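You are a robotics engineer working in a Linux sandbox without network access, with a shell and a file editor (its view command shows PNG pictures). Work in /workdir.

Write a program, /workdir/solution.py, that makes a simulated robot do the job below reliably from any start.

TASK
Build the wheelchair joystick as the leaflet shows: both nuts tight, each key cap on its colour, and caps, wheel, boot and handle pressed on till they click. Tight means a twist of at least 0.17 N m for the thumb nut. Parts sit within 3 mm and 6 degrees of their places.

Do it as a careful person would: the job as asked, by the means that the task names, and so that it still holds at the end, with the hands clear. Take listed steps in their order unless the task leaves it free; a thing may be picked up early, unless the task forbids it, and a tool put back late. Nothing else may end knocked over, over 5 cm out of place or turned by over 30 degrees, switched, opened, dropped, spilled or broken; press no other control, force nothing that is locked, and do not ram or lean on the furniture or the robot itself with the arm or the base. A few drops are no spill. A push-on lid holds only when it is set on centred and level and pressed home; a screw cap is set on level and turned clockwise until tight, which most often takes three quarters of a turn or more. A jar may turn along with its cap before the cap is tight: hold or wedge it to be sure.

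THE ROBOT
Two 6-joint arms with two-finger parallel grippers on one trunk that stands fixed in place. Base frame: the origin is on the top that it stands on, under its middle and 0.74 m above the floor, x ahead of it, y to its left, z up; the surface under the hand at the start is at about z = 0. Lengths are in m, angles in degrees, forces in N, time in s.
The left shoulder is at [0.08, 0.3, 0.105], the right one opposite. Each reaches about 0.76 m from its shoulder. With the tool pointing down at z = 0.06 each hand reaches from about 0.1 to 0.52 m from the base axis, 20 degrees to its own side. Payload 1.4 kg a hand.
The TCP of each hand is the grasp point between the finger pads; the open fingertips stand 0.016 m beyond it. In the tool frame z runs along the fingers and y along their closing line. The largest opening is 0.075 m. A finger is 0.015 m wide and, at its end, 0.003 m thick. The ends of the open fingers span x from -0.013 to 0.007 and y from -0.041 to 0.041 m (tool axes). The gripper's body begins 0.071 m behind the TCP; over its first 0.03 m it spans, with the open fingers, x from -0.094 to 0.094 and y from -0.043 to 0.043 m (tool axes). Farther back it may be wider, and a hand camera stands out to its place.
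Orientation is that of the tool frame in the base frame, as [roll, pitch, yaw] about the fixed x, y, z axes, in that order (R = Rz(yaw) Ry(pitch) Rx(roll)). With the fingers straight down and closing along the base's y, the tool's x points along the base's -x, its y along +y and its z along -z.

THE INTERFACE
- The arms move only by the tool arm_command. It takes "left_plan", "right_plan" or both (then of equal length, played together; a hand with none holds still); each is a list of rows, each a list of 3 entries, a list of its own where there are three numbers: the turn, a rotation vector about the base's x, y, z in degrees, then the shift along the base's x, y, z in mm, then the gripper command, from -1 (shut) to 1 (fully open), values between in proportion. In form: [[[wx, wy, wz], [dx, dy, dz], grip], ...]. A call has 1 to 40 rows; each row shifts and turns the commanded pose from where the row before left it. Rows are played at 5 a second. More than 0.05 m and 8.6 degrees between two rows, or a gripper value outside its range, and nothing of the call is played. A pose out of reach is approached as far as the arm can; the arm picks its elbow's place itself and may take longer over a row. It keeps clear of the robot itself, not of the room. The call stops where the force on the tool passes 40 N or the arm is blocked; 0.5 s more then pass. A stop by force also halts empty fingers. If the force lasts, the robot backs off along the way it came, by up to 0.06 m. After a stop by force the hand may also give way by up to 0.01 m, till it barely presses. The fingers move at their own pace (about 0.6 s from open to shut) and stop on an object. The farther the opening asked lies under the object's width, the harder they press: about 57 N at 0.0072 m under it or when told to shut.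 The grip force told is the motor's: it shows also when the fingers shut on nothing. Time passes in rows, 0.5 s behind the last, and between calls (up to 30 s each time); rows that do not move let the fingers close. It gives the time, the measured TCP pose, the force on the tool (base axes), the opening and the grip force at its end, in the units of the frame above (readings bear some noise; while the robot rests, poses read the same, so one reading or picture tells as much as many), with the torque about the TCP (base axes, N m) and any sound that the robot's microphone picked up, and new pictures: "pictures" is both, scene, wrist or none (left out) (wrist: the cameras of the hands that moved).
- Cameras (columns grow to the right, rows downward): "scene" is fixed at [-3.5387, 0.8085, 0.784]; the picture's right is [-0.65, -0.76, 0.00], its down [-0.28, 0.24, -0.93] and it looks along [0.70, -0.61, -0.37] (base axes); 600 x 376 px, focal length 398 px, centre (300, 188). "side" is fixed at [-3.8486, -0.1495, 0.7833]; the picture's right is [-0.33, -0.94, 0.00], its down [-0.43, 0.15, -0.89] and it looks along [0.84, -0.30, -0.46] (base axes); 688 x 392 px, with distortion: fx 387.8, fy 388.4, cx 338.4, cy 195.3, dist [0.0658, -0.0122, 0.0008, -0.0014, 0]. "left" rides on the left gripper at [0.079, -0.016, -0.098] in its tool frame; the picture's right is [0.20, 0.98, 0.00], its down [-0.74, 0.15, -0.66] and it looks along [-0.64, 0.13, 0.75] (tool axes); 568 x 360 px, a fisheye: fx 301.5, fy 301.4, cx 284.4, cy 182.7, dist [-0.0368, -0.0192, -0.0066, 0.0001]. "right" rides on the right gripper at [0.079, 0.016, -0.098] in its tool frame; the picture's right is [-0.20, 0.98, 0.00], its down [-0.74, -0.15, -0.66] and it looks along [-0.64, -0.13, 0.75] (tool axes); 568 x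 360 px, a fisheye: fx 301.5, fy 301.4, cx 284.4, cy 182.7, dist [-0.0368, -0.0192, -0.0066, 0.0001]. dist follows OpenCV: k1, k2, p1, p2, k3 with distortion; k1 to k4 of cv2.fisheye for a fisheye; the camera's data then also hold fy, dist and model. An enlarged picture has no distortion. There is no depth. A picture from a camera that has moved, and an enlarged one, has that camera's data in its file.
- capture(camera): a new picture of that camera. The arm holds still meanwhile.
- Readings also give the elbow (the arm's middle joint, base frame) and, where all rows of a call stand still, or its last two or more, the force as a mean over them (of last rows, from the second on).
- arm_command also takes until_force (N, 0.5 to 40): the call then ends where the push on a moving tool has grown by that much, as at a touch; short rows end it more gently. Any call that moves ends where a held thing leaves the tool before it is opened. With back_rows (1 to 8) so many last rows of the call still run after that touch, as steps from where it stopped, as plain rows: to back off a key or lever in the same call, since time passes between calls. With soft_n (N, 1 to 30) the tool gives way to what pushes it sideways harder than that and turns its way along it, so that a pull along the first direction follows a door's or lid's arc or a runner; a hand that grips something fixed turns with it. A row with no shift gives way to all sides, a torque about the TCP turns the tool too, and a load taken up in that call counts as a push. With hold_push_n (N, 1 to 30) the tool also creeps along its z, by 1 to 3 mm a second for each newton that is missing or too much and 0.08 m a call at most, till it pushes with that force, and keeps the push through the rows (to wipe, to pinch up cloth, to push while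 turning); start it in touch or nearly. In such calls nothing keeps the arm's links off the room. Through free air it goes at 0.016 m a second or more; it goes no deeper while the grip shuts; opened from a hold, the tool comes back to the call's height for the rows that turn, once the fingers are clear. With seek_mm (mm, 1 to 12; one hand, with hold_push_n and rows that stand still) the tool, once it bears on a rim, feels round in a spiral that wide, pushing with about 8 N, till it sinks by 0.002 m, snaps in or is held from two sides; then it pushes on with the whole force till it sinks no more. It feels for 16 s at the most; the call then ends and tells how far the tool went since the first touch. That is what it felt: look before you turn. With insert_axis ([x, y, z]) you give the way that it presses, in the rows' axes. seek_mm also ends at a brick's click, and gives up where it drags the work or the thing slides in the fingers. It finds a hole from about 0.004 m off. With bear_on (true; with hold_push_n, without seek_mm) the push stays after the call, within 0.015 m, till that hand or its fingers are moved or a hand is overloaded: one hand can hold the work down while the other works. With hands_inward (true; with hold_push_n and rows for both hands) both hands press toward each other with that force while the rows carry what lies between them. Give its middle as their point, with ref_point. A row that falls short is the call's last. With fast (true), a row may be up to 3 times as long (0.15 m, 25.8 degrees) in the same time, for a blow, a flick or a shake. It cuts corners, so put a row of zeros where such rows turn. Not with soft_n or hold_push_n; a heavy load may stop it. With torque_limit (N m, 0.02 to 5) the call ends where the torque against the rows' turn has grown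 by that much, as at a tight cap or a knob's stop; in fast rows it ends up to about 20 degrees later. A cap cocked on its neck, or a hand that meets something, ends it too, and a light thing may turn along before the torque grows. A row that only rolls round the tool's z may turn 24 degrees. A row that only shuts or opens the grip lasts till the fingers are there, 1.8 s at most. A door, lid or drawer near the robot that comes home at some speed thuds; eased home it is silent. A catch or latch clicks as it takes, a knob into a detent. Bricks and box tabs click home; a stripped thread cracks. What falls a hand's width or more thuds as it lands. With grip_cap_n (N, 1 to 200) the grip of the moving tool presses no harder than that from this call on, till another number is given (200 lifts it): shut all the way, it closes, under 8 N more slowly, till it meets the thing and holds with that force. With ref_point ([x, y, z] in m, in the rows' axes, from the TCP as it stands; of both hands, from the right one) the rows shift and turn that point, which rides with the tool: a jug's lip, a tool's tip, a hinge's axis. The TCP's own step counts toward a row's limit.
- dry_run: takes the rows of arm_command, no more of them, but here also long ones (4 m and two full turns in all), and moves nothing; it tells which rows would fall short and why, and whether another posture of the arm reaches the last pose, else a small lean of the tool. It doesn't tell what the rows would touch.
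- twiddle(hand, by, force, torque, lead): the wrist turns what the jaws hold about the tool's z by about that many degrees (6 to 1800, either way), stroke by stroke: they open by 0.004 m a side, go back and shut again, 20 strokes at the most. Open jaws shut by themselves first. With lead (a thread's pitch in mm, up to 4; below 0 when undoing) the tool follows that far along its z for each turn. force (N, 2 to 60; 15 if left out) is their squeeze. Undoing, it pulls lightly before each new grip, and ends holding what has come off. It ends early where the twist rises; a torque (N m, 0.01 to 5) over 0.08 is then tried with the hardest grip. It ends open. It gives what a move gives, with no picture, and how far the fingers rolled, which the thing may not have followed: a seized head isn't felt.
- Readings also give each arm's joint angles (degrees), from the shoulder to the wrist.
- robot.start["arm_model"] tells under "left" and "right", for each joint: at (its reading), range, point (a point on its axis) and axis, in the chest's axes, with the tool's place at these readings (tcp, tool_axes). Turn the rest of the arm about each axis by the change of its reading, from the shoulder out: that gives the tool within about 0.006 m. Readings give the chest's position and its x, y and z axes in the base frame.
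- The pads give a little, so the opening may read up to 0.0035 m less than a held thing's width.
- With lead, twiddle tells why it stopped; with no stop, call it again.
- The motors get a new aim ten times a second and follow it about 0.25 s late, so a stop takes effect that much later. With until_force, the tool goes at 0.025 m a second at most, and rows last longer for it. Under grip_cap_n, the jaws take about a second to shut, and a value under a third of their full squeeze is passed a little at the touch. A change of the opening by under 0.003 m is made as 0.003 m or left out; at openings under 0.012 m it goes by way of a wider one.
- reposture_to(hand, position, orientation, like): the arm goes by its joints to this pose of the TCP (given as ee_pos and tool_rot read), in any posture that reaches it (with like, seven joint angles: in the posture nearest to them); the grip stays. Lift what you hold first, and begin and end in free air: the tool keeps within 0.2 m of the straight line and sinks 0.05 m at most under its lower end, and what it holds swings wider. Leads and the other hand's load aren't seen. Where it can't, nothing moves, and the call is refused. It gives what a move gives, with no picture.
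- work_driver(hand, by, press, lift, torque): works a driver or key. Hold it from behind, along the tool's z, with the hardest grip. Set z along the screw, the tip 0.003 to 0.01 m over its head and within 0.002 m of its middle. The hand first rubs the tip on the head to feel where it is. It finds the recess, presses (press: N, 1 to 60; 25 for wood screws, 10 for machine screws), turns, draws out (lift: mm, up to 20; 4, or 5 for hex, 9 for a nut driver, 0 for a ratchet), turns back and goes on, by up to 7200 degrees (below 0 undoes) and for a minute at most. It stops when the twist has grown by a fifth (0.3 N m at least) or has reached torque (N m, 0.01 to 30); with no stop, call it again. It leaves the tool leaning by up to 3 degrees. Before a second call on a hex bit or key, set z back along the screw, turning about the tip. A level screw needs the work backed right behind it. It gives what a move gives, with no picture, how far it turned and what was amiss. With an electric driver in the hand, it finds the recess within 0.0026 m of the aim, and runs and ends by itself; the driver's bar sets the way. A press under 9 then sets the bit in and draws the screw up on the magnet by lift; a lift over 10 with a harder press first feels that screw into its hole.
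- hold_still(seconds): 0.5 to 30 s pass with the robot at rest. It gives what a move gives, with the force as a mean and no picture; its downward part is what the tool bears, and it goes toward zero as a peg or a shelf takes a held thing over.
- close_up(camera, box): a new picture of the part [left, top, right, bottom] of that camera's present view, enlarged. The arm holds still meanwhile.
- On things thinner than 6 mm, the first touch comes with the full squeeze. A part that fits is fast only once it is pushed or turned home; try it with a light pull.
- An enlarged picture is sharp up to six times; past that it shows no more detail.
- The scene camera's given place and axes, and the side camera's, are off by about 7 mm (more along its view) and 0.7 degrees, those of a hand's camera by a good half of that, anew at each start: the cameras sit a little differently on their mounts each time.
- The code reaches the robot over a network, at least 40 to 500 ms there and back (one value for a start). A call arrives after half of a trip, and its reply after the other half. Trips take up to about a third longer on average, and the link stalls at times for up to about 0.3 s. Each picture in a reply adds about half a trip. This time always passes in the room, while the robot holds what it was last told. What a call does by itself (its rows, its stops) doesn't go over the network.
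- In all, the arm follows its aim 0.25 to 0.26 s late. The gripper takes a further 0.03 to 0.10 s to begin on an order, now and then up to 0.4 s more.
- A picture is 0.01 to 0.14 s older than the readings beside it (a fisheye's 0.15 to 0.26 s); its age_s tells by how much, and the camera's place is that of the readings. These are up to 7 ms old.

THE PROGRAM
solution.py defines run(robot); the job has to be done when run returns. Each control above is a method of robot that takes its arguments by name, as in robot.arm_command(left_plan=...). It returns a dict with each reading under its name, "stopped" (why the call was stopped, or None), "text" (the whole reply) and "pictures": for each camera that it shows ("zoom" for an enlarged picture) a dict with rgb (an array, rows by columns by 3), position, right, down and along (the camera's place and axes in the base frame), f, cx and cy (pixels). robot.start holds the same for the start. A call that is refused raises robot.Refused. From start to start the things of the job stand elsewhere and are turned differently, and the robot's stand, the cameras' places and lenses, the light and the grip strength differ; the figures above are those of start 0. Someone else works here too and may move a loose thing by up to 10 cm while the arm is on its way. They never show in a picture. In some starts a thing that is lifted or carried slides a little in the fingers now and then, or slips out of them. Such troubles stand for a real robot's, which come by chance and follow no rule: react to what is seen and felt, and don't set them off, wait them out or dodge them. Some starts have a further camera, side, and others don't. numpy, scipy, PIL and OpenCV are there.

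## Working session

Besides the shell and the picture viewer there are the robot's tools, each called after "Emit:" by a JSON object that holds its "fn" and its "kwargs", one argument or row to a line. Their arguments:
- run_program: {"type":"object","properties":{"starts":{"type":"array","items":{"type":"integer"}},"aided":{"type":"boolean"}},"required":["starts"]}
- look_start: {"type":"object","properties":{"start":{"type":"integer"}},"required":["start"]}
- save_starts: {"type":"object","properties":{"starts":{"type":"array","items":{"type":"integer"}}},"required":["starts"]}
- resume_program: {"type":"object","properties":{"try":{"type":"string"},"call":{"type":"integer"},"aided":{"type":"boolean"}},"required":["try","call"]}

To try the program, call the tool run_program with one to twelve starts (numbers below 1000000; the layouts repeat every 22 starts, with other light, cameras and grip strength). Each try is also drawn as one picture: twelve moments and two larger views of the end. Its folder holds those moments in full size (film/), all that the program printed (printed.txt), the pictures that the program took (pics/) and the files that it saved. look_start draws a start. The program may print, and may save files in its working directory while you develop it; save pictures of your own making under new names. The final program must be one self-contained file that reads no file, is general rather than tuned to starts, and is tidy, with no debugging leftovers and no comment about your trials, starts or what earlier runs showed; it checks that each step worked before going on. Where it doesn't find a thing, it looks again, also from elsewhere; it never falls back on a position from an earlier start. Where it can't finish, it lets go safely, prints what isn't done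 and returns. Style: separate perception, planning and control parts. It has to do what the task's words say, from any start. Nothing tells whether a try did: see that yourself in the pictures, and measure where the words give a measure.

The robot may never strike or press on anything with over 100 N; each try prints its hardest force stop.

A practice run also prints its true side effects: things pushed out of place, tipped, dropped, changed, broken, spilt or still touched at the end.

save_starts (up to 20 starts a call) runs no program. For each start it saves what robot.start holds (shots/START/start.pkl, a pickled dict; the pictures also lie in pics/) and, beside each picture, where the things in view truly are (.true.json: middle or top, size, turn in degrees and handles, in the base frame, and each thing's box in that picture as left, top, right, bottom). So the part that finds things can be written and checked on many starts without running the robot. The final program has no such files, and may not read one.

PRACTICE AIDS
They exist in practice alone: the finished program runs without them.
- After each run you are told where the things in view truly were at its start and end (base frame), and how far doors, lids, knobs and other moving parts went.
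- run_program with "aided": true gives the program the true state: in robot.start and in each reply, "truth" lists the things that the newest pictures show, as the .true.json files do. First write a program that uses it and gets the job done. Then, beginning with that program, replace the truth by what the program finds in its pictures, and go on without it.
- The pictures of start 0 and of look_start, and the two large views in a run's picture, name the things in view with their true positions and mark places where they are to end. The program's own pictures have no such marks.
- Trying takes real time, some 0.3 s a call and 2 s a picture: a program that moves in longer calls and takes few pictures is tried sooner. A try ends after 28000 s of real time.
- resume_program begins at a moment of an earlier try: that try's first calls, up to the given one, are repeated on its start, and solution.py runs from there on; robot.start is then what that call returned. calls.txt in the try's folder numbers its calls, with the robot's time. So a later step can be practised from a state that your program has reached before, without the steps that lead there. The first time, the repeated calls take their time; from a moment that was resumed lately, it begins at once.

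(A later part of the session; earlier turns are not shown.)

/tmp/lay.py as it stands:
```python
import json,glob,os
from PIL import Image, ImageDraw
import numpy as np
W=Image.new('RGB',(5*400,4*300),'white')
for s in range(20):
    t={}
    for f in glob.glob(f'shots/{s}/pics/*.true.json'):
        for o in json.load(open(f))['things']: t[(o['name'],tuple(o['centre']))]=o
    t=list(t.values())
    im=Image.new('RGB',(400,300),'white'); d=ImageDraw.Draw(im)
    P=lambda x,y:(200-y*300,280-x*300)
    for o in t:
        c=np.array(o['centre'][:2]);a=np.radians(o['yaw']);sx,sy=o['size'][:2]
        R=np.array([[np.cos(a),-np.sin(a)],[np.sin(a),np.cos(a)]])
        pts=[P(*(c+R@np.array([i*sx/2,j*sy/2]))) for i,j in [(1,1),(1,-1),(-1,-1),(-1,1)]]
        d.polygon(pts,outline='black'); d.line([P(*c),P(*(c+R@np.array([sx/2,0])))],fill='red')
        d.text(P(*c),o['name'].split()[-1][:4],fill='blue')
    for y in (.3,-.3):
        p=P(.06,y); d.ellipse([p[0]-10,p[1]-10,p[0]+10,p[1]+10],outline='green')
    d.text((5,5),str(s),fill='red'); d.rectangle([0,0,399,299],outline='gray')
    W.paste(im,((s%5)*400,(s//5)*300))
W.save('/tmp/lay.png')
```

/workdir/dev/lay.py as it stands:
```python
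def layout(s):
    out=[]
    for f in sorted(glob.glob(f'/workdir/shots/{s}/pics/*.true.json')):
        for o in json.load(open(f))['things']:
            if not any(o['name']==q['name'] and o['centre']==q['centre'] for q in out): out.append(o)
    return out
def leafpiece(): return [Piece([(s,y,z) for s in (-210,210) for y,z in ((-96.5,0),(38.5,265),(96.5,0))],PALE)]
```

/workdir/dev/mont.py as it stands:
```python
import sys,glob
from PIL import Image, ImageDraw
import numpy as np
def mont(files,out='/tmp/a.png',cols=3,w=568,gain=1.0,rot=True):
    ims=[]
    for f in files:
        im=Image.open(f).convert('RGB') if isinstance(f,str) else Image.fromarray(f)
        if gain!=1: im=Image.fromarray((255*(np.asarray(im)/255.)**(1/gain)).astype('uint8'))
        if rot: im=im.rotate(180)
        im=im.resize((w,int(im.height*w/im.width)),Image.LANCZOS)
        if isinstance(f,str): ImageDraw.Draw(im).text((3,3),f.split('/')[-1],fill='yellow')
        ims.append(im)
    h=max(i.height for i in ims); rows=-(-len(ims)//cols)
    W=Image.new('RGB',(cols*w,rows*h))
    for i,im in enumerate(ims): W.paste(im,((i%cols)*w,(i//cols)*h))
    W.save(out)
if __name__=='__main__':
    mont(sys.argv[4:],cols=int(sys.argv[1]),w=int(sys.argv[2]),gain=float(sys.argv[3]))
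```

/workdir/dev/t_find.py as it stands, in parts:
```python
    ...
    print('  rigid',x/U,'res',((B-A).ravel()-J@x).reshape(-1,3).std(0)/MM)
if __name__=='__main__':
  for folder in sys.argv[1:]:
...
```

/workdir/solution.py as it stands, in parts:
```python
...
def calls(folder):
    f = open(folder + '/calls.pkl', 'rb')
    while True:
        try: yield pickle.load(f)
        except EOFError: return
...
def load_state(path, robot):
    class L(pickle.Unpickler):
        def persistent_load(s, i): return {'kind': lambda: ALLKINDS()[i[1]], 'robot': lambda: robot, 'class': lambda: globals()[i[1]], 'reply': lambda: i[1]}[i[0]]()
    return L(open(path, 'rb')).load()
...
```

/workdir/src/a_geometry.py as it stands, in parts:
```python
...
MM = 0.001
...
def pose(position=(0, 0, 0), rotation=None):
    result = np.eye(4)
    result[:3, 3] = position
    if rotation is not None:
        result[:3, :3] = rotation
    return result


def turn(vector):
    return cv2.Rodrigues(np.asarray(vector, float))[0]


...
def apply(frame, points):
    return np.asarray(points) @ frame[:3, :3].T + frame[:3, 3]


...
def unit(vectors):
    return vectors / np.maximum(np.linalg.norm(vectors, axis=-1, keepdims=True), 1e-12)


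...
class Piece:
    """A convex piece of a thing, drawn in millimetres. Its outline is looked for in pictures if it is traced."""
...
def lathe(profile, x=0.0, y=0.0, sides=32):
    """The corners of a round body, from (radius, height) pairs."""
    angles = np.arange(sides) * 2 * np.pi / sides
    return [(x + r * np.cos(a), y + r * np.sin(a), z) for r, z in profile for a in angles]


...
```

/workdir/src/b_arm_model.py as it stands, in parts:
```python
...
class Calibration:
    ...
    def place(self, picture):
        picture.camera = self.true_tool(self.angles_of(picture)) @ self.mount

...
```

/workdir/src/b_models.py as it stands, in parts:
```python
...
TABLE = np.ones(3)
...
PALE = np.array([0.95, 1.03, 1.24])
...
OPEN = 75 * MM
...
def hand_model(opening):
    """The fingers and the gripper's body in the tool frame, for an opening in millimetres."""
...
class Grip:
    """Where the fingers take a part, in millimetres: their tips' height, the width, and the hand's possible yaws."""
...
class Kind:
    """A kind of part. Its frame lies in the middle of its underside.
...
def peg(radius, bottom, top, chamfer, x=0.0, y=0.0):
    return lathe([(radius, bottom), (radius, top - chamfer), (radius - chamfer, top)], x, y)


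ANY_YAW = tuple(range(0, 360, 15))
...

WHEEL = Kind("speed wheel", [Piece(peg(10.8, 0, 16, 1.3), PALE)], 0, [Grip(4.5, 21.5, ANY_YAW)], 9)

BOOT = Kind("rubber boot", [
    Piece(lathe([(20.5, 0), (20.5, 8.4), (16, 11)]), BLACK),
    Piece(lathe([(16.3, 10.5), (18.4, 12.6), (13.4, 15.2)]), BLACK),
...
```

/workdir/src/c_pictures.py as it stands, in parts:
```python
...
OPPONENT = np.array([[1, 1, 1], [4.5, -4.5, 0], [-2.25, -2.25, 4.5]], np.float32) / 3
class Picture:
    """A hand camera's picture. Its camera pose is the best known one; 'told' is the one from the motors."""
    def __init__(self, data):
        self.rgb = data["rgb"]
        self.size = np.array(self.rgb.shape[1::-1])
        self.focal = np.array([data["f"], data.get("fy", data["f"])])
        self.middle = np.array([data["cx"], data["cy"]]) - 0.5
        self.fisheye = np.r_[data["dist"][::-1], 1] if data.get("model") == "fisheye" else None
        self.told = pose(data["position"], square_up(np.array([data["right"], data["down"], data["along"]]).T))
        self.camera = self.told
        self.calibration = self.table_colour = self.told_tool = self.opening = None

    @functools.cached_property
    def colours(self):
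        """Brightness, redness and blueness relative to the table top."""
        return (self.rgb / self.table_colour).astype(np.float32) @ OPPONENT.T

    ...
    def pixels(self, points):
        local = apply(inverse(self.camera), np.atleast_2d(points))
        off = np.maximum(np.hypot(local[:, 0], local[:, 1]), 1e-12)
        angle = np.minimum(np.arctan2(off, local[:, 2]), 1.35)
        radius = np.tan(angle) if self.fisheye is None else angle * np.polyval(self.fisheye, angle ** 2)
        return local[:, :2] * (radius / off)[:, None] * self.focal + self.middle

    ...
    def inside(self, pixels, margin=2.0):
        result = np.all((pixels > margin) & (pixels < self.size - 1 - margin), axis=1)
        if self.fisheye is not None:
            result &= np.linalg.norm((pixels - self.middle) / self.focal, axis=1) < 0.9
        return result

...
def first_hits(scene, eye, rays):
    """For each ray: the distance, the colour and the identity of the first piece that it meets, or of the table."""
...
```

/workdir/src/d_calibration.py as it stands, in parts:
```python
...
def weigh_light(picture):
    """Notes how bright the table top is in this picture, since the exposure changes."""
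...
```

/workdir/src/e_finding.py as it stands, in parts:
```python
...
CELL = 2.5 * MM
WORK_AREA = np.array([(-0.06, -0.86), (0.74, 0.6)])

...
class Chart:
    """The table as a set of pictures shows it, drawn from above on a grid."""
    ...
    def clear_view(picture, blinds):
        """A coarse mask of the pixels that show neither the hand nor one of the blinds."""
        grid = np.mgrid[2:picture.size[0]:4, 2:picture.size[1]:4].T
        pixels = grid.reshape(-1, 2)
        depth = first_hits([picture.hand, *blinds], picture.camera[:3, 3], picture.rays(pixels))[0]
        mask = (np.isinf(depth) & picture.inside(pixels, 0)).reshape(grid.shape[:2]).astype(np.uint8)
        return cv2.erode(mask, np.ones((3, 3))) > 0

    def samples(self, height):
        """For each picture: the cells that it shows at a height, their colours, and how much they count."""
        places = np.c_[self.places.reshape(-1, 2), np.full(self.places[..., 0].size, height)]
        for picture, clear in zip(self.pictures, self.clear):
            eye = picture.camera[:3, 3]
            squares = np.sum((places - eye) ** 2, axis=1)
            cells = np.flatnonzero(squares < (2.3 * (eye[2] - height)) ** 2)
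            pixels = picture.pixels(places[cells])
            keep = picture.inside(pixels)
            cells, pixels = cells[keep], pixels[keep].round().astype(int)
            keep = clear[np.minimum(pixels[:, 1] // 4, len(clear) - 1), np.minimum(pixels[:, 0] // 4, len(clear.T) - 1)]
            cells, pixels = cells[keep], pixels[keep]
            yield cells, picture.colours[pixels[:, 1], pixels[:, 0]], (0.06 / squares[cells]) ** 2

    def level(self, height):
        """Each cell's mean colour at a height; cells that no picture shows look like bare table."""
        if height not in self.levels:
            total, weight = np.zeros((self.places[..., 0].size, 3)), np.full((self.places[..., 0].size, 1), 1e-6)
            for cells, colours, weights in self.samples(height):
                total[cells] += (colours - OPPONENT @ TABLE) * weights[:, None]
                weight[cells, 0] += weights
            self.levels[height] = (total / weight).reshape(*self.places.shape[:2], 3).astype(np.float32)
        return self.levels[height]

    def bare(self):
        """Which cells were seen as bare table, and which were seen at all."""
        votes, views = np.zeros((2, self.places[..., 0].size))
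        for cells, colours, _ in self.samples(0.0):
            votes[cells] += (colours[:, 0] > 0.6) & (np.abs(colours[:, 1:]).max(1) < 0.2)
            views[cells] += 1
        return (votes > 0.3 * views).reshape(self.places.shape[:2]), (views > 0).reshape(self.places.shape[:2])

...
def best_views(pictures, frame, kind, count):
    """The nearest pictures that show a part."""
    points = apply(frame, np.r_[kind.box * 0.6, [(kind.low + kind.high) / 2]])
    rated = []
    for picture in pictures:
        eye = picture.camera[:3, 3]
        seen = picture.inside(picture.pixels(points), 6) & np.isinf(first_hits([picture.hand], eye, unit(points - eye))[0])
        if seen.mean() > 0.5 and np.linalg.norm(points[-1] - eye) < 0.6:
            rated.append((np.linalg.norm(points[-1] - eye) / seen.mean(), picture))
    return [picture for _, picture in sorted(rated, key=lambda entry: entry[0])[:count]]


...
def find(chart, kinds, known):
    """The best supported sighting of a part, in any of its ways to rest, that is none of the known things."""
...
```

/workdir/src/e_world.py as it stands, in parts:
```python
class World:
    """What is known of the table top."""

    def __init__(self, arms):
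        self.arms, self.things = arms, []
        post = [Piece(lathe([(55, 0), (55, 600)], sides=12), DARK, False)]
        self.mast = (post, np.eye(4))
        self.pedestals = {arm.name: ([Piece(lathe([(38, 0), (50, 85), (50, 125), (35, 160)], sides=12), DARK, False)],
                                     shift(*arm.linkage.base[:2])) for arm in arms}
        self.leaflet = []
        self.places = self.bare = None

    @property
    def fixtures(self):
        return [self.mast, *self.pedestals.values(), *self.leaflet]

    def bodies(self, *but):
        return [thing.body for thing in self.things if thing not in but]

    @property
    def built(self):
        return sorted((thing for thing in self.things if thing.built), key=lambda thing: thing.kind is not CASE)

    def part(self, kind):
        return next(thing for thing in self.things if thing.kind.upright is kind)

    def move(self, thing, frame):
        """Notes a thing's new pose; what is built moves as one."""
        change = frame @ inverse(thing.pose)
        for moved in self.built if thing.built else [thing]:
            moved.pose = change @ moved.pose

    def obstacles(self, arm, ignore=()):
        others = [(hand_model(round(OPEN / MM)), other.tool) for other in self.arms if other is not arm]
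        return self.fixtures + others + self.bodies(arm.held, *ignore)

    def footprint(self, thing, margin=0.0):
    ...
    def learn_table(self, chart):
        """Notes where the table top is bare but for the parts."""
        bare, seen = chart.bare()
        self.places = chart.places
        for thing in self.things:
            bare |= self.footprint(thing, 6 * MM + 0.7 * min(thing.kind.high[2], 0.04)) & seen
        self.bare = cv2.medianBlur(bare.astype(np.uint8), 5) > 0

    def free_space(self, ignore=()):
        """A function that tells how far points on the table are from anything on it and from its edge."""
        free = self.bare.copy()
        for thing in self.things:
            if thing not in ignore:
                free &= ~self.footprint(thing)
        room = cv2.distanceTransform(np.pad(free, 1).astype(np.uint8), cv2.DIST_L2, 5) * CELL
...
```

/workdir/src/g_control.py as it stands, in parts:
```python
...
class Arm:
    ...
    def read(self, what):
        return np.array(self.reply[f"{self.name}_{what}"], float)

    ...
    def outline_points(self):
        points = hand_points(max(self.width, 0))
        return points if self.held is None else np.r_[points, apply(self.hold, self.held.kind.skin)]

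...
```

View /tmp/a.png

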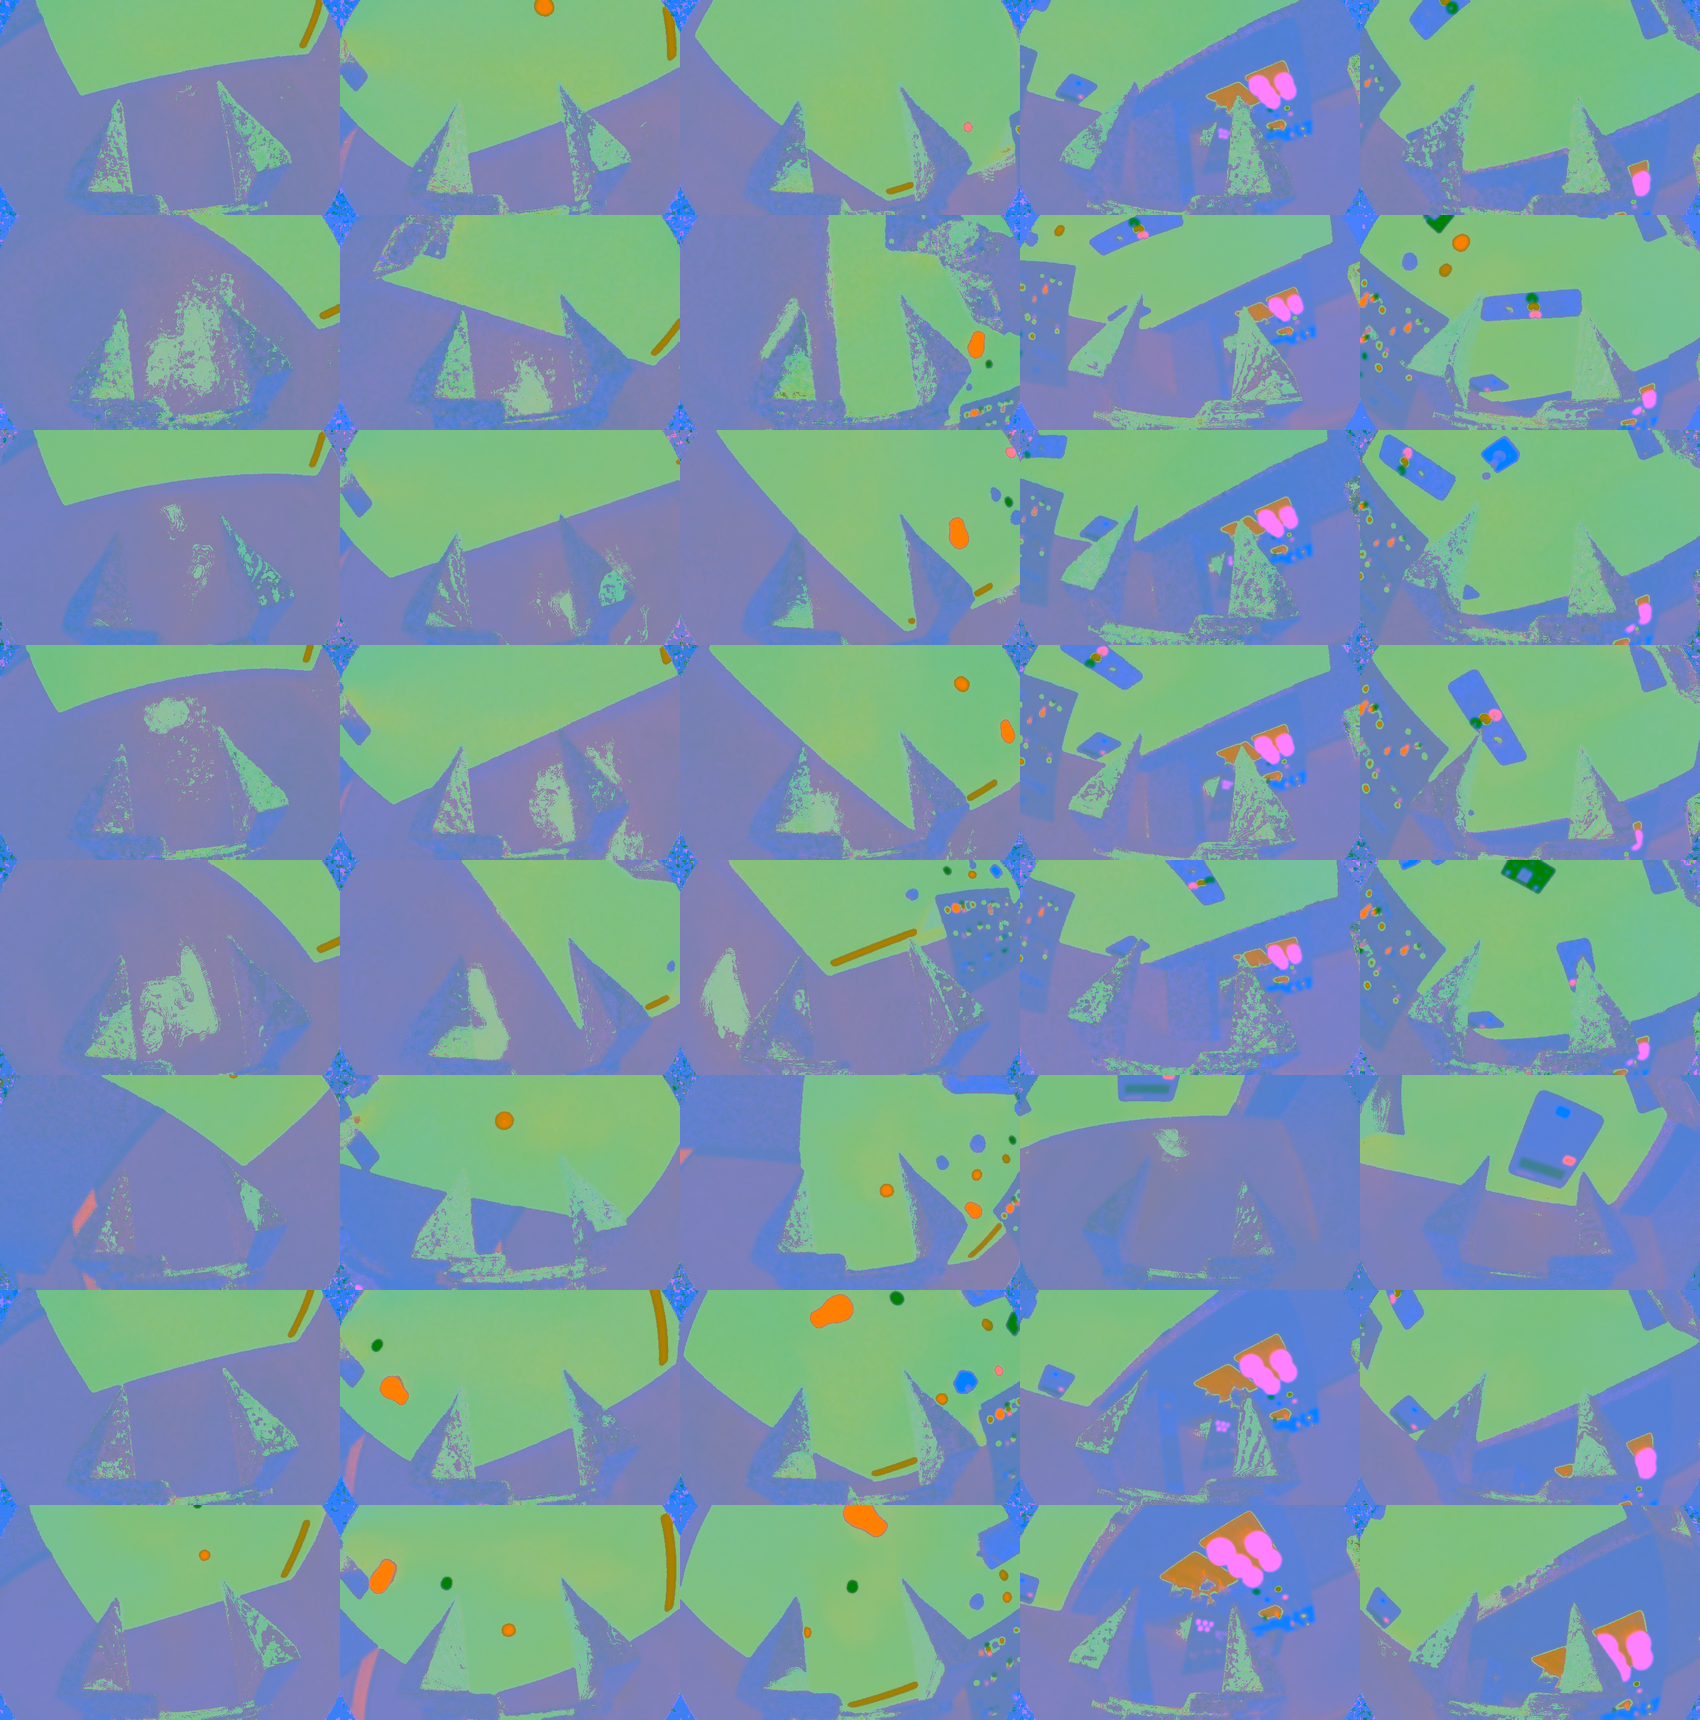

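```bash
cd /workdir && grep -E "candidate|found|fingers" runs/027_start15/log.txt | sed 's/  */ /g' | cut -c1-200; grep -h "candidate speed" runs/027_*/log.txt runs/010_*/log.txt| sed 's/  */ /g'; cat > /tmp/t1.py <<'EOF'
exec(open('/workdir/dev/env.py').read()); exec(open('/workdir/dev/lay.py').read())
d='027_start15'
j=load_state(glob.glob(f'runs/{d}/state_*.pkl')[0],None); ims=[]
for n,k,r in calls('runs/'+d):
    if n=='capture':
        p=Picture(r['pictures'][k['camera']]); a=getattr(j,k['camera']); p.calibration=a.calibration; a.calibration.place(p)
        u=p.pixels(np.array([0.078,-0.081,0.008]))
        if p.inside(u)[0]:
            im=p.rgb.copy(); cv2.circle(im,tuple(np.int32(u[0])),25,(255,0,0),1); ims.append(im)
mont(ims,cols=3,w=500,rot=False)
EOF
python3 /tmp/t1.py
```

```text
[58] fingers [-3.31 -0.77 -0.47] 0.803
[94] fingers [-0.91 2.03 -5.16] 0.772
[96] candidate cover [325. 340. 0.] 0.851 0.901 3159.877 -2.365
[96] candidate case [230. -0. 0.] 0.829 0.771 2595.558 0.829
[96] candidate circuit board [110. 175. 0.] 0.783 0.551 750.503 -0.634
[96] candidate circuit board [300. 140. 0.] 0.662 0.143 203.058 4.177
[96] candidate circuit board [ 55. 375. 0.] 0.563 0.257 141.241 -0.199
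[96] candidate circuit board [ 50. -225. 0.] 0.517 0.305 311.235 1.738
[96] candidate circuit board [ 65. 225. 0.] 0.484 0.098 98.951 4.008
[96] candidate circuit board [ 60. -365. 0.] 0.479 0.155 122.939 3.152
[96] candidate stick unit [ 250. -110. 0.] 0.712 0.659 842.511 2.279
[96] candidate lying handle [ 390. -195. 0.] 0.916 1.000 546.514 -0.066
[96] candidate rubber boot [300. 140. 0.] 0.914 0.917 578.842 -0.872
[96] candidate thumb nut [ 230. -295. 0.] 0.818 0.815 352.671 2.274
[96] candidate thumb nut [ 132.5 -125. 0. ] 0.791 1.000 414.735 3.030
[96] candidate thumb nut [ 230. -295. 0.] 0.818 0.815 352.671 2.274
[96] candidate speed wheel [ 65. -72.5 0. ] 0.363 0.502 164.815 3.149
[96] candidate speed wheel [ 347.5 -805. 0. ] 0.176 0.000 0.000 0.000
[96] candidate speed wheel [ 260. -860. 0.] 0.161 0.000 0.000 0.000
[96] candidate green cap [237.5 160. 0. ] 0.912 1.000 257.729 -1.233
[96] candidate yellow cap [ 202.5 -130. 0. ] 0.913 1.000 253.673 1.667
[96] candidate red cap [380. -50. 0.] 0.881 1.000 267.642 -0.002
[96] found [('cover', array([323.68, 338.35, -0.19])), ('case', array([222.9 , -2.58, 0.02])), ('circuit board', array([105.59, 171.01, 0.15])), ('stick unit', array([ 251.62, -117.35, 0.68])), ('lyin
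[89] candidate speed wheel [ 400. -120. 0.] 0.527 0.484 172.864 -4.420
[89] candidate speed wheel [ 625. -702.5 0. ] 0.224 0.000 0.000 0.000
[89] candidate speed wheel [ 402.5 -837.5 0. ] 0.218 0.000 0.000 0.000
[89] candidate speed wheel [ 737.5 -337.5 0. ] 0.210 0.000 0.000 0.000
[89] candidate speed wheel [ 477.5 -800. 0. ] 0.191 0.000 0.000 0.000
[101] candidate speed wheel [ 407.5 -122.5 0. ] 0.503 0.567 217.999 -5.053
[101] candidate speed wheel [ 737.5 -317.5 0. ] 0.254 0.000 0.000 0.000
[101] candidate speed wheel [ 737.5 -287.5 0. ] 0.246 0.277 35.866 1.992
[101] candidate speed wheel [ 737.5 -352.5 0. ] 0.235 0.000 0.000 0.000
[101] candidate speed wheel [ 210. -840. 0.] 0.188 0.000 0.000 0.000
[91] candidate speed wheel [ 265. -235. 0.] 0.738 0.647 224.137 1.232
[96] candidate speed wheel [ 65. -72.5 0. ] 0.363 0.502 164.815 3.149
[96] candidate speed wheel [ 347.5 -805. 0. ] 0.176 0.000 0.000 0.000
[96] candidate speed wheel [ 260. -860. 0.] 0.161 0.000 0.000 0.000
[89] candidate speed wheel [ 247.5 -417.5 0. ] 0.805 0.617 193.841 0.976
[102] candidate speed wheel [360. 10. 0.] 0.528 0.597 211.443 -3.037
[90] candidate speed wheel [ 297.5 -345. 0. ] 0.727 0.579 188.786 3.718
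[89] candidate speed wheel [ 352.5 -127.5 0. ] 0.619 0.552 192.143 -3.388
[89] candidate speed wheel [ -60. -632.5 0. ] 0.422 0.222 74.510 -0.532
[89] candidate speed wheel [ -60. -692.5 0. ] 0.417 0.110 31.141 0.853
[89] candidate speed wheel [ -60. -662.5 0. ] 0.413 0.121 34.132 0.903
[89] candidate speed wheel [ -60. -725. 0.] 0.408 0.154 45.333 0.949
[89] candidate speed wheel [ -60. -600. 0.] 0.391 0.202 71.124 1.866
[89] candidate speed wheel [ 412.5 -395. 0. ] 0.446 0.469 175.301 -3.948
[89] candidate speed wheel [ 0. -860. 0.] 0.301 0.000 0.000 0.000
[89] candidate speed wheel [ 372.5 -860. 0. ] 0.227 0.000 0.000 0.000
[89] candidate speed wheel [ 30. -860. 0.] 0.220 0.000 0.000 0.000
[89] candidate speed wheel [ 342.5 -860. 0. ] 0.186 0.000 0.000 0.000
[87] candidate speed wheel [ 360. -365. 0.] 0.490 0.496 177.143 -5.558
[87] candidate speed wheel [ 527.5 -800. 0. ] 0.274 0.000 0.000 0.000
[87] candidate speed wheel [ 507.5 -810. 0. ] 0.270 0.000 0.000 0.000
[87] candidate speed wheel [ 660. -700. 0.] 0.229 0.000 0.000 0.000
[87] candidate speed wheel [ 20. -832.5 0. ] 0.213 0.000 0.000 0.000
[87] candidate speed wheel [ 395. -825. 0.] 0.189 0.000 0.000 0.000
[60] candidate speed wheel [330. -62.5 0. ] 0.690 0.593 213.665 -2.978
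[59] candidate speed wheel [ 420. -272.5 0. ] 0.585 0.515 177.469 -5.597
[59] candidate speed wheel [ 362.5 -840. 0. ] 0.278 0.000 0.000 0.000
[59] candidate speed wheel [ -60. -742.5 0. ] 0.255 0.000 0.000 0.000
[48] candidate speed wheel [ 350. -350. 0.] 0.575 0.680 227.325 -4.432
[60] candidate speed wheel [ 412.5 -377.5 0. ] 0.518 0.680 234.051 -7.335
[60] candidate speed wheel [687.5 262.5 0. ] 0.350 0.000 0.000 0.000
[60] candidate speed wheel [ 520. -797.5 0. ] 0.330 0.000 0.000 0.000
```

View /tmp/a.png

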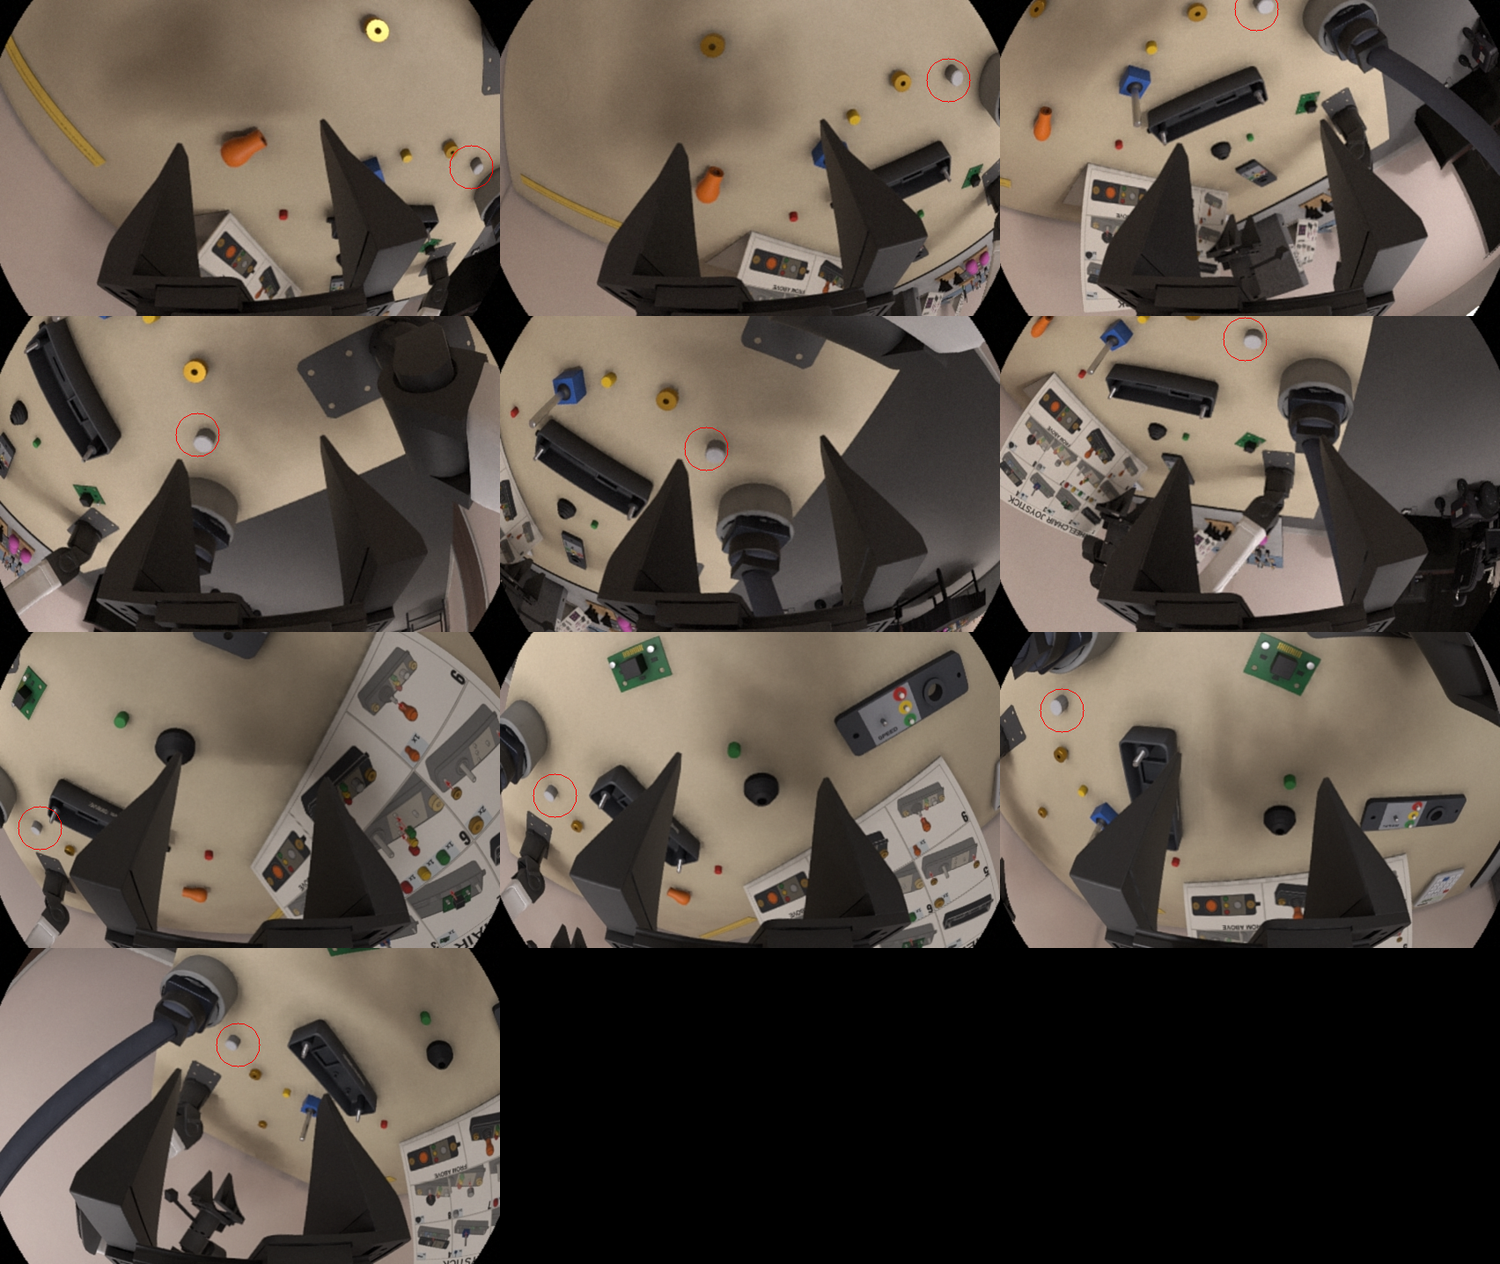

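```bash
cd /workdir && cat > /tmp/t1.py <<'EOF'
exec(open('/workdir/dev/env.py').read()); exec(open('/workdir/dev/lay.py').read())
ims=[]
for d in sorted(glob.glob('runs/027_*')):
    j=load_state(glob.glob(f'{d}/state_*.pkl')[0],None); P=[]
    w=[t for t in j.world.things if t.kind is WHEEL]
    if not w: continue
    w=w[0]
    for n,k,r in calls(d):
        if n=='capture':
            p=Picture(r['pictures'][k['camera']]); a=getattr(j,k['camera']); p.calibration=a.calibration; a.calibration.place(p); p.opening=OPEN; weigh_light(p); P.append(p)
    for p in best_views(P,w.pose,WHEEL,3):
        c=w.pose[:3,3]; e=unit((p.camera[:3,3]-c)*(1,1,0))
        pts=[c+(0,0,.016),c+e*0.0108+(0,0,.008),c+turn((0,0,1.0))@e*0.0108+(0,0,.008),c+turn((0,0,-1.0))@e*0.0108+(0,0,.008),c+e*0.014]
        u=p.pixels(np.array(pts)).round().astype(int)
        if not p.inside(u,25).all(): continue
        print(d[5:],*[(cv2.blur(p.rgb,(3,3))[y,x]/p.table_colour).round(2) for x,y in u])
        x,y=u[1]; ims.append(p.rgb[y-25:y+25,x-25:x+25])
mont(ims,cols=8,w=160,rot=True)
EOF
python3 /tmp/t1.py
```

```text
027_start1 [0.85 0.92 1.09] [0.56 0.62 0.73] [0.47 0.49 0.54] [0.67 0.68 0.74] [0.77 0.77 0.75]
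027_start1 [1.08 1.2  1.49] [0.44 0.44 0.49] [0.55 0.57 0.58] [0.72 0.76 0.86] [0.94 0.98 1.01]
027_start1 [0.95 1.03 1.26] [0.56 0.61 0.72] [0.66 0.68 0.71] [0.62 0.66 0.77] [0.78 0.79 0.82]
027_start12 [1.06 1.17 1.42] [0.42 0.42 0.45] [0.46 0.48 0.48] [0.67 0.7  0.78] [0.9  0.91 0.95]
027_start12 [1.   1.09 1.31] [0.69 0.74 0.87] [0.59 0.61 0.65] [0.69 0.73 0.83] [0.87 0.88 0.9 ]
027_start12 [1.   1.1  1.33] [0.51 0.52 0.6 ] [0.45 0.44 0.45] [0.82 0.85 0.95] [0.81 0.83 0.86]
027_start14 [1.17 1.29 1.54] [0.47 0.47 0.5 ] [0.59 0.6  0.61] [0.61 0.63 0.66] [0.84 0.85 0.84]
027_start14 [0.89 0.95 1.13] [0.48 0.5  0.55] [0.53 0.52 0.55] [0.64 0.67 0.75] [0.76 0.75 0.76]
027_start14 [1.06 1.15 1.38] [0.63 0.69 0.79] [0.72 0.77 0.89] [0.58 0.6  0.63] [0.95 0.96 0.97]
027_start16 [0.95 1.03 1.25] [0.51 0.52 0.55] [0.77 0.8  0.86] [0.56 0.57 0.62] [0.8  0.81 0.83]
027_start16 [0.74 0.78 0.92] [0.48 0.51 0.59] [0.48 0.5  0.54] [0.47 0.49 0.53] [0.64 0.64 0.62]
027_start16 [0.91 0.99 1.22] [0.41 0.42 0.47] [0.46 0.46 0.49] [0.57 0.6  0.66] [0.76 0.77 0.79]
027_start18 [0.93 1.01 1.19] [0.57 0.61 0.71] [0.51 0.54 0.58] [0.68 0.71 0.77] [0.77 0.77 0.78]
027_start18 [1.03 1.12 1.35] [0.68 0.74 0.85] [0.75 0.81 0.94] [0.62 0.64 0.67] [0.93 0.95 0.98]
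027_start2 [0.93 1.   1.2 ] [0.64 0.7  0.82] [0.66 0.7  0.81] [0.62 0.65 0.7 ] [0.77 0.77 0.77]
027_start2 [1.05 1.14 1.37] [0.72 0.78 0.91] [0.79 0.83 0.94] [0.73 0.77 0.85] [0.8  0.81 0.84]
027_start2 [1.01 1.09 1.3 ] [0.62 0.67 0.79] [0.58 0.6  0.68] [0.71 0.74 0.8 ] [0.86 0.85 0.86]
027_start3 [0.87 0.93 1.09] [0.53 0.56 0.65] [0.58 0.59 0.63] [0.56 0.57 0.63] [0.76 0.77 0.76]
027_start3 [1.15 1.26 1.53] [0.47 0.47 0.51] [0.51 0.53 0.58] [0.77 0.81 0.88] [1.02 1.02 1.03]
027_start3 [0.92 1.   1.21] [0.56 0.59 0.69] [0.67 0.69 0.72] [0.52 0.54 0.6 ] [0.76 0.76 0.78]
027_start4 [1.05 1.13 1.36] [0.69 0.74 0.86] [0.6  0.62 0.68] [0.75 0.79 0.88] [0.93 0.94 0.96]
027_start4 [0.95 1.01 1.21] [0.59 0.63 0.73] [0.52 0.52 0.55] [0.65 0.68 0.76] [0.78 0.77 0.79]
027_start4 [1.01 1.1  1.32] [0.66 0.71 0.83] [0.61 0.62 0.67] [0.72 0.77 0.88] [0.88 0.9  0.93]
027_start6 [0.88 0.93 1.14] [0.46 0.48 0.54] [0.57 0.59 0.64] [0.45 0.45 0.48] [0.73 0.72 0.72]
027_start6 [1.05 1.14 1.37] [0.62 0.66 0.78] [0.69 0.71 0.78] [0.58 0.59 0.63] [0.89 0.89 0.91]
027_start6 [0.87 0.93 1.12] [0.47 0.49 0.57] [0.51 0.52 0.58] [0.49 0.49 0.52] [0.7  0.69 0.72]
```

View /tmp/a.png

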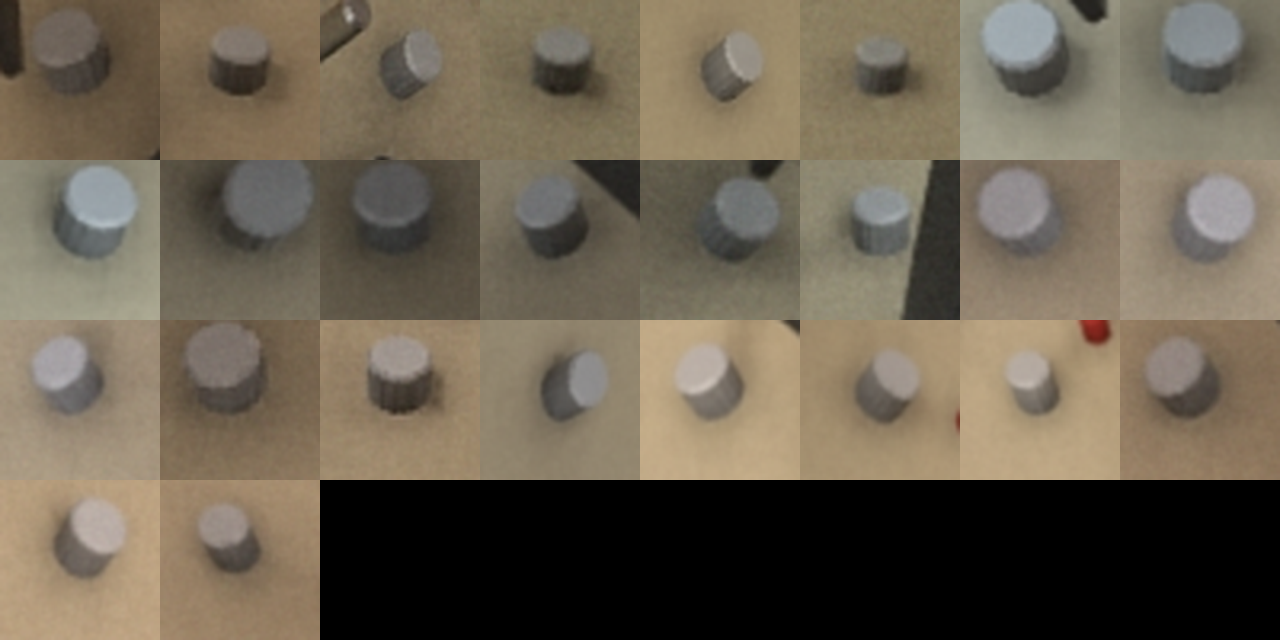

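```bash
cd /workdir && rm -rf src_bak4 && cp -r src src_bak4 && python3 - <<'EOF'
import re
def sub(f,a,b,n=1):
    s=open(f).read(); assert a in s,(f,a); open(f,'w').write(s.replace(a,b) if n==0 else s.replace(a,b,n))
sub('src/b_models.py','''WHEEL = Kind("speed wheel", [Piece(peg(10.8, 0, 16, 1.3), PALE)], 0, [Grip(4.5, 21.5, ANY_YAW)], 9)''',
'''WHEEL = Kind("speed wheel", [
    Piece(lathe([(10.8, 0), (10.8, 14.7), (10.4, 15.1)]), np.array([0.64, 0.68, 0.8])),
    Piece(lathe([(10.4, 15.1), (9.5, 16)]), np.array([1.06, 1.15, 1.39])),
], 0, [Grip(4.5, 21.5, ANY_YAW)], 15)''')
f='src/c_pictures.py'
sub(f,'''self.calibration = self.table_colour = self.told_tool = self.opening = None
''','''self.calibration = self.table_colour = self.told_tool = self.opening = self.load = None
''')
sub(f,'''    @property
    def hand(self):
        return hand_model(round(self.opening / MM)), self.tool
''','''    @property
    def hand(self):
        return hand_model(round(self.opening / MM)), self.tool

    @property
    def riders(self):
        """The hand, and what it holds."""
        return [self.hand] + ([(self.load[0], self.tool @ self.load[1])] if self.load else [])

    def table_top(self):
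        """Which pixels show bare table, by its hue. Patches of shadow on a wall come near it, but not on average."""
        brightness, redness, blueness = cv2.split(cv2.blur(self.colours, (5, 5)))
        mask = (brightness > 0.4) & (np.abs(redness) < 0.1 * brightness)
        mask &= (blueness < 0.1 * brightness) & (blueness > -0.17 * brightness)
        patch = cv2.connectedComponents(mask.astype(np.uint8))[1]
        return mask & (np.bincount(patch.ravel(), (blueness - 0.045 * brightness).ravel()) < 0)[patch]
''')
f='src/e_finding.py'
sub(f,'WORK_AREA = np.array([(-0.06, -0.86), (0.74, 0.6)])','WORK_AREA = np.array([(-0.06, -0.92), (0.76, 0.74)])')
sub(f,'first_hits([picture.hand, *blinds]','first_hits(picture.riders + blinds')
sub(f,'''"""For each picture: the cells that it shows at a height, their colours, and how much they count."""''','''"""For each picture: the cells that it shows at a height, their pixels, and how much they count."""''')
sub(f,'''            keep = clear[np.minimum(pixels[:, 1] // 4, len(clear) - 1), np.minimum(pixels[:, 0] // 4, len(clear.T) - 1)]
            cells, pixels = cells[keep], pixels[keep]
            yield cells, picture.colours[pixels[:, 1], pixels[:, 0]], (0.06 / squares[cells]) ** 2
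''','''            keep = clear[tuple(np.minimum(pixels[:, ::-1] // 4, np.array(clear.shape) - 1).T)]
            yield picture, cells[keep], tuple(pixels[keep, ::-1].T), (0.06 / squares[cells[keep]]) ** 2
''')
sub(f,'''            for cells, colours, weights in self.samples(height):
                total[cells] += (colours - OPPONENT @ TABLE) * weights[:, None]''','''            for picture, cells, pixels, weights in self.samples(height):
                total[cells] += (picture.colours[pixels] - OPPONENT @ TABLE) * weights[:, None]''')
sub(f,'''        for cells, colours, _ in self.samples(0.0):
            votes[cells] += (colours[:, 0] > 0.6) & (np.abs(colours[:, 1:]).max(1) < 0.2)
''','''        for picture, cells, pixels, _ in self.samples(0.0):
            votes[cells] += picture.table_top()[pixels]
''')
sub(f,'np.isinf(first_hits([picture.hand], eye, unit(points - eye))[0])','np.isinf(first_hits(picture.riders, eye, unit(points - eye))[0])')
sub(f,'''        seen = picture.inside(picture.pixels(points), 6) & np.isinf(''','''        seen = picture.inside(picture.pixels(points), 6)
        seen &= np.isinf(''')
f='src/e_world.py'
sub(f,'''        self.places = self.bare = None
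''','''        self.places = self.bare = None
        self.edges = np.array([(1.0, 0.0, -2.0)])
''')
sub(f,'''        """Notes where the table top is bare but for the parts."""''','''        """Notes where the table top is bare but for the parts, and the edges beyond which there may be a wall."""''')
sub(f,'''        self.bare = cv2.medianBlur(bare.astype(np.uint8), 5) > 0
''','''        self.bare = cv2.medianBlur(bare.astype(np.uint8), 5) > 0
        broad = cv2.morphologyEx(self.bare.astype(np.uint8), cv2.MORPH_OPEN, np.ones((9, 9))) > 0
        edges = ConvexHull(np.concatenate([self.places[broad], *self.first_places])).equations
        self.edges = edges[edges[:, 0] > -0.5]

    def wall_gap(self, points):
        return WALL_GAP - (points[:, :2] @ self.edges[:, :2].T + self.edges[:, 2]).max()
''')
sub(f,'''        self.leaflet = []
''','''        self.first_places = [apply(arm.tool, arm.outline_points())[:, :2] for arm in arms]
        self.first_places += [arm.linkage.base[:2] + (0.07, side) for arm in arms for side in [[-0.09], [0.09]][:0]]
        self.leaflet = []
''')
sub(f,'''        self.first_places += [arm.linkage.base[:2] + (0.07, side) for arm in arms for side in [[-0.09], [0.09]][:0]]
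''','')
sub(f,'class World:','WALL_GAP = 20 * MM\n\n\nclass World:')
EOF
cat > dev/t_tab.py <<'EOF'
exec(open('/workdir/dev/env.py').read()); exec(open('/workdir/dev/lay.py').read())
def recorded(d):
    j=load_state(glob.glob(f'{d}/state_*.pkl')[0],None); P=[]
    for n,k,r in calls(d):
        if n=='capture':
            p=Picture(r['pictures'][k['camera']]); a=getattr(j,k['camera']); p.calibration=a.calibration; a.calibration.place(p); p.opening=OPEN; weigh_light(p); P.append(p)
    return j,P
if __name__=='__main__':
  ims=[]
  for d in sorted(glob.glob('runs/027_*')):
    j,P=recorded(d); w=j.world; w.first_places=[]
    t=time.time(); ch=Chart(P,w.fixtures); w.learn_table(ch); t=time.time()-t
    print(d,round(t,1)); find(ch,[WHEEL],[t for t in w.things if t.kind is not WHEEL])
    im=np.dstack([w.bare.astype('uint8')*200]*3).copy()
    out=(w.places@w.edges[:,:2].T+w.edges[:,2]).max(-1)>0; im[out,0]=255
    im=im[::-1,::-1].copy(); cv2.putText(im,d[5:],(5,20),0,0.7,(0,255,0),2); ims.append(im)
  mont(ims,cols=3,w=500,rot=False)
EOF
python3 dev/t_tab.py
```

```text
runs/027_start1 2.2
   candidate speed wheel [ 397.5 -120.     0. ] 0.783 0.821 359.824 0.803
runs/027_start12 1.4
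   candidate speed wheel [ 407.5 -122.5    0. ] 0.797 0.954 416.772 -0.786
runs/027_start14 1.6
   candidate speed wheel [ 262.5 -237.5    0. ] 0.917 0.976 441.807 0.297
runs/027_start15 1.6
   candidate speed wheel [ 67.5 -80.    0. ] 0.655 0.973 472.714 0.160
runs/027_start16 1.6
   candidate speed wheel [ 247.5 -417.5    0. ] 0.894 0.908 395.597 -0.326
runs/027_start18 1.5
   candidate speed wheel [357.5  10.    0. ] 0.820 0.786 381.712 0.545
runs/027_start2 1.6
   candidate speed wheel [ 292.5 -345.     0. ] 0.910 0.729 309.589 1.773
runs/027_start3 1.6
   candidate speed wheel [ 350.  -127.5    0. ] 0.860 0.937 411.937 0.077
runs/027_start4 1.6
   candidate speed wheel [ 410.  -392.5    0. ] 0.724 0.989 423.580 -0.014
runs/027_start6 1.6
   candidate speed wheel [ 362.5 -365.     0. ] 0.750 0.991 467.257 0.096
```

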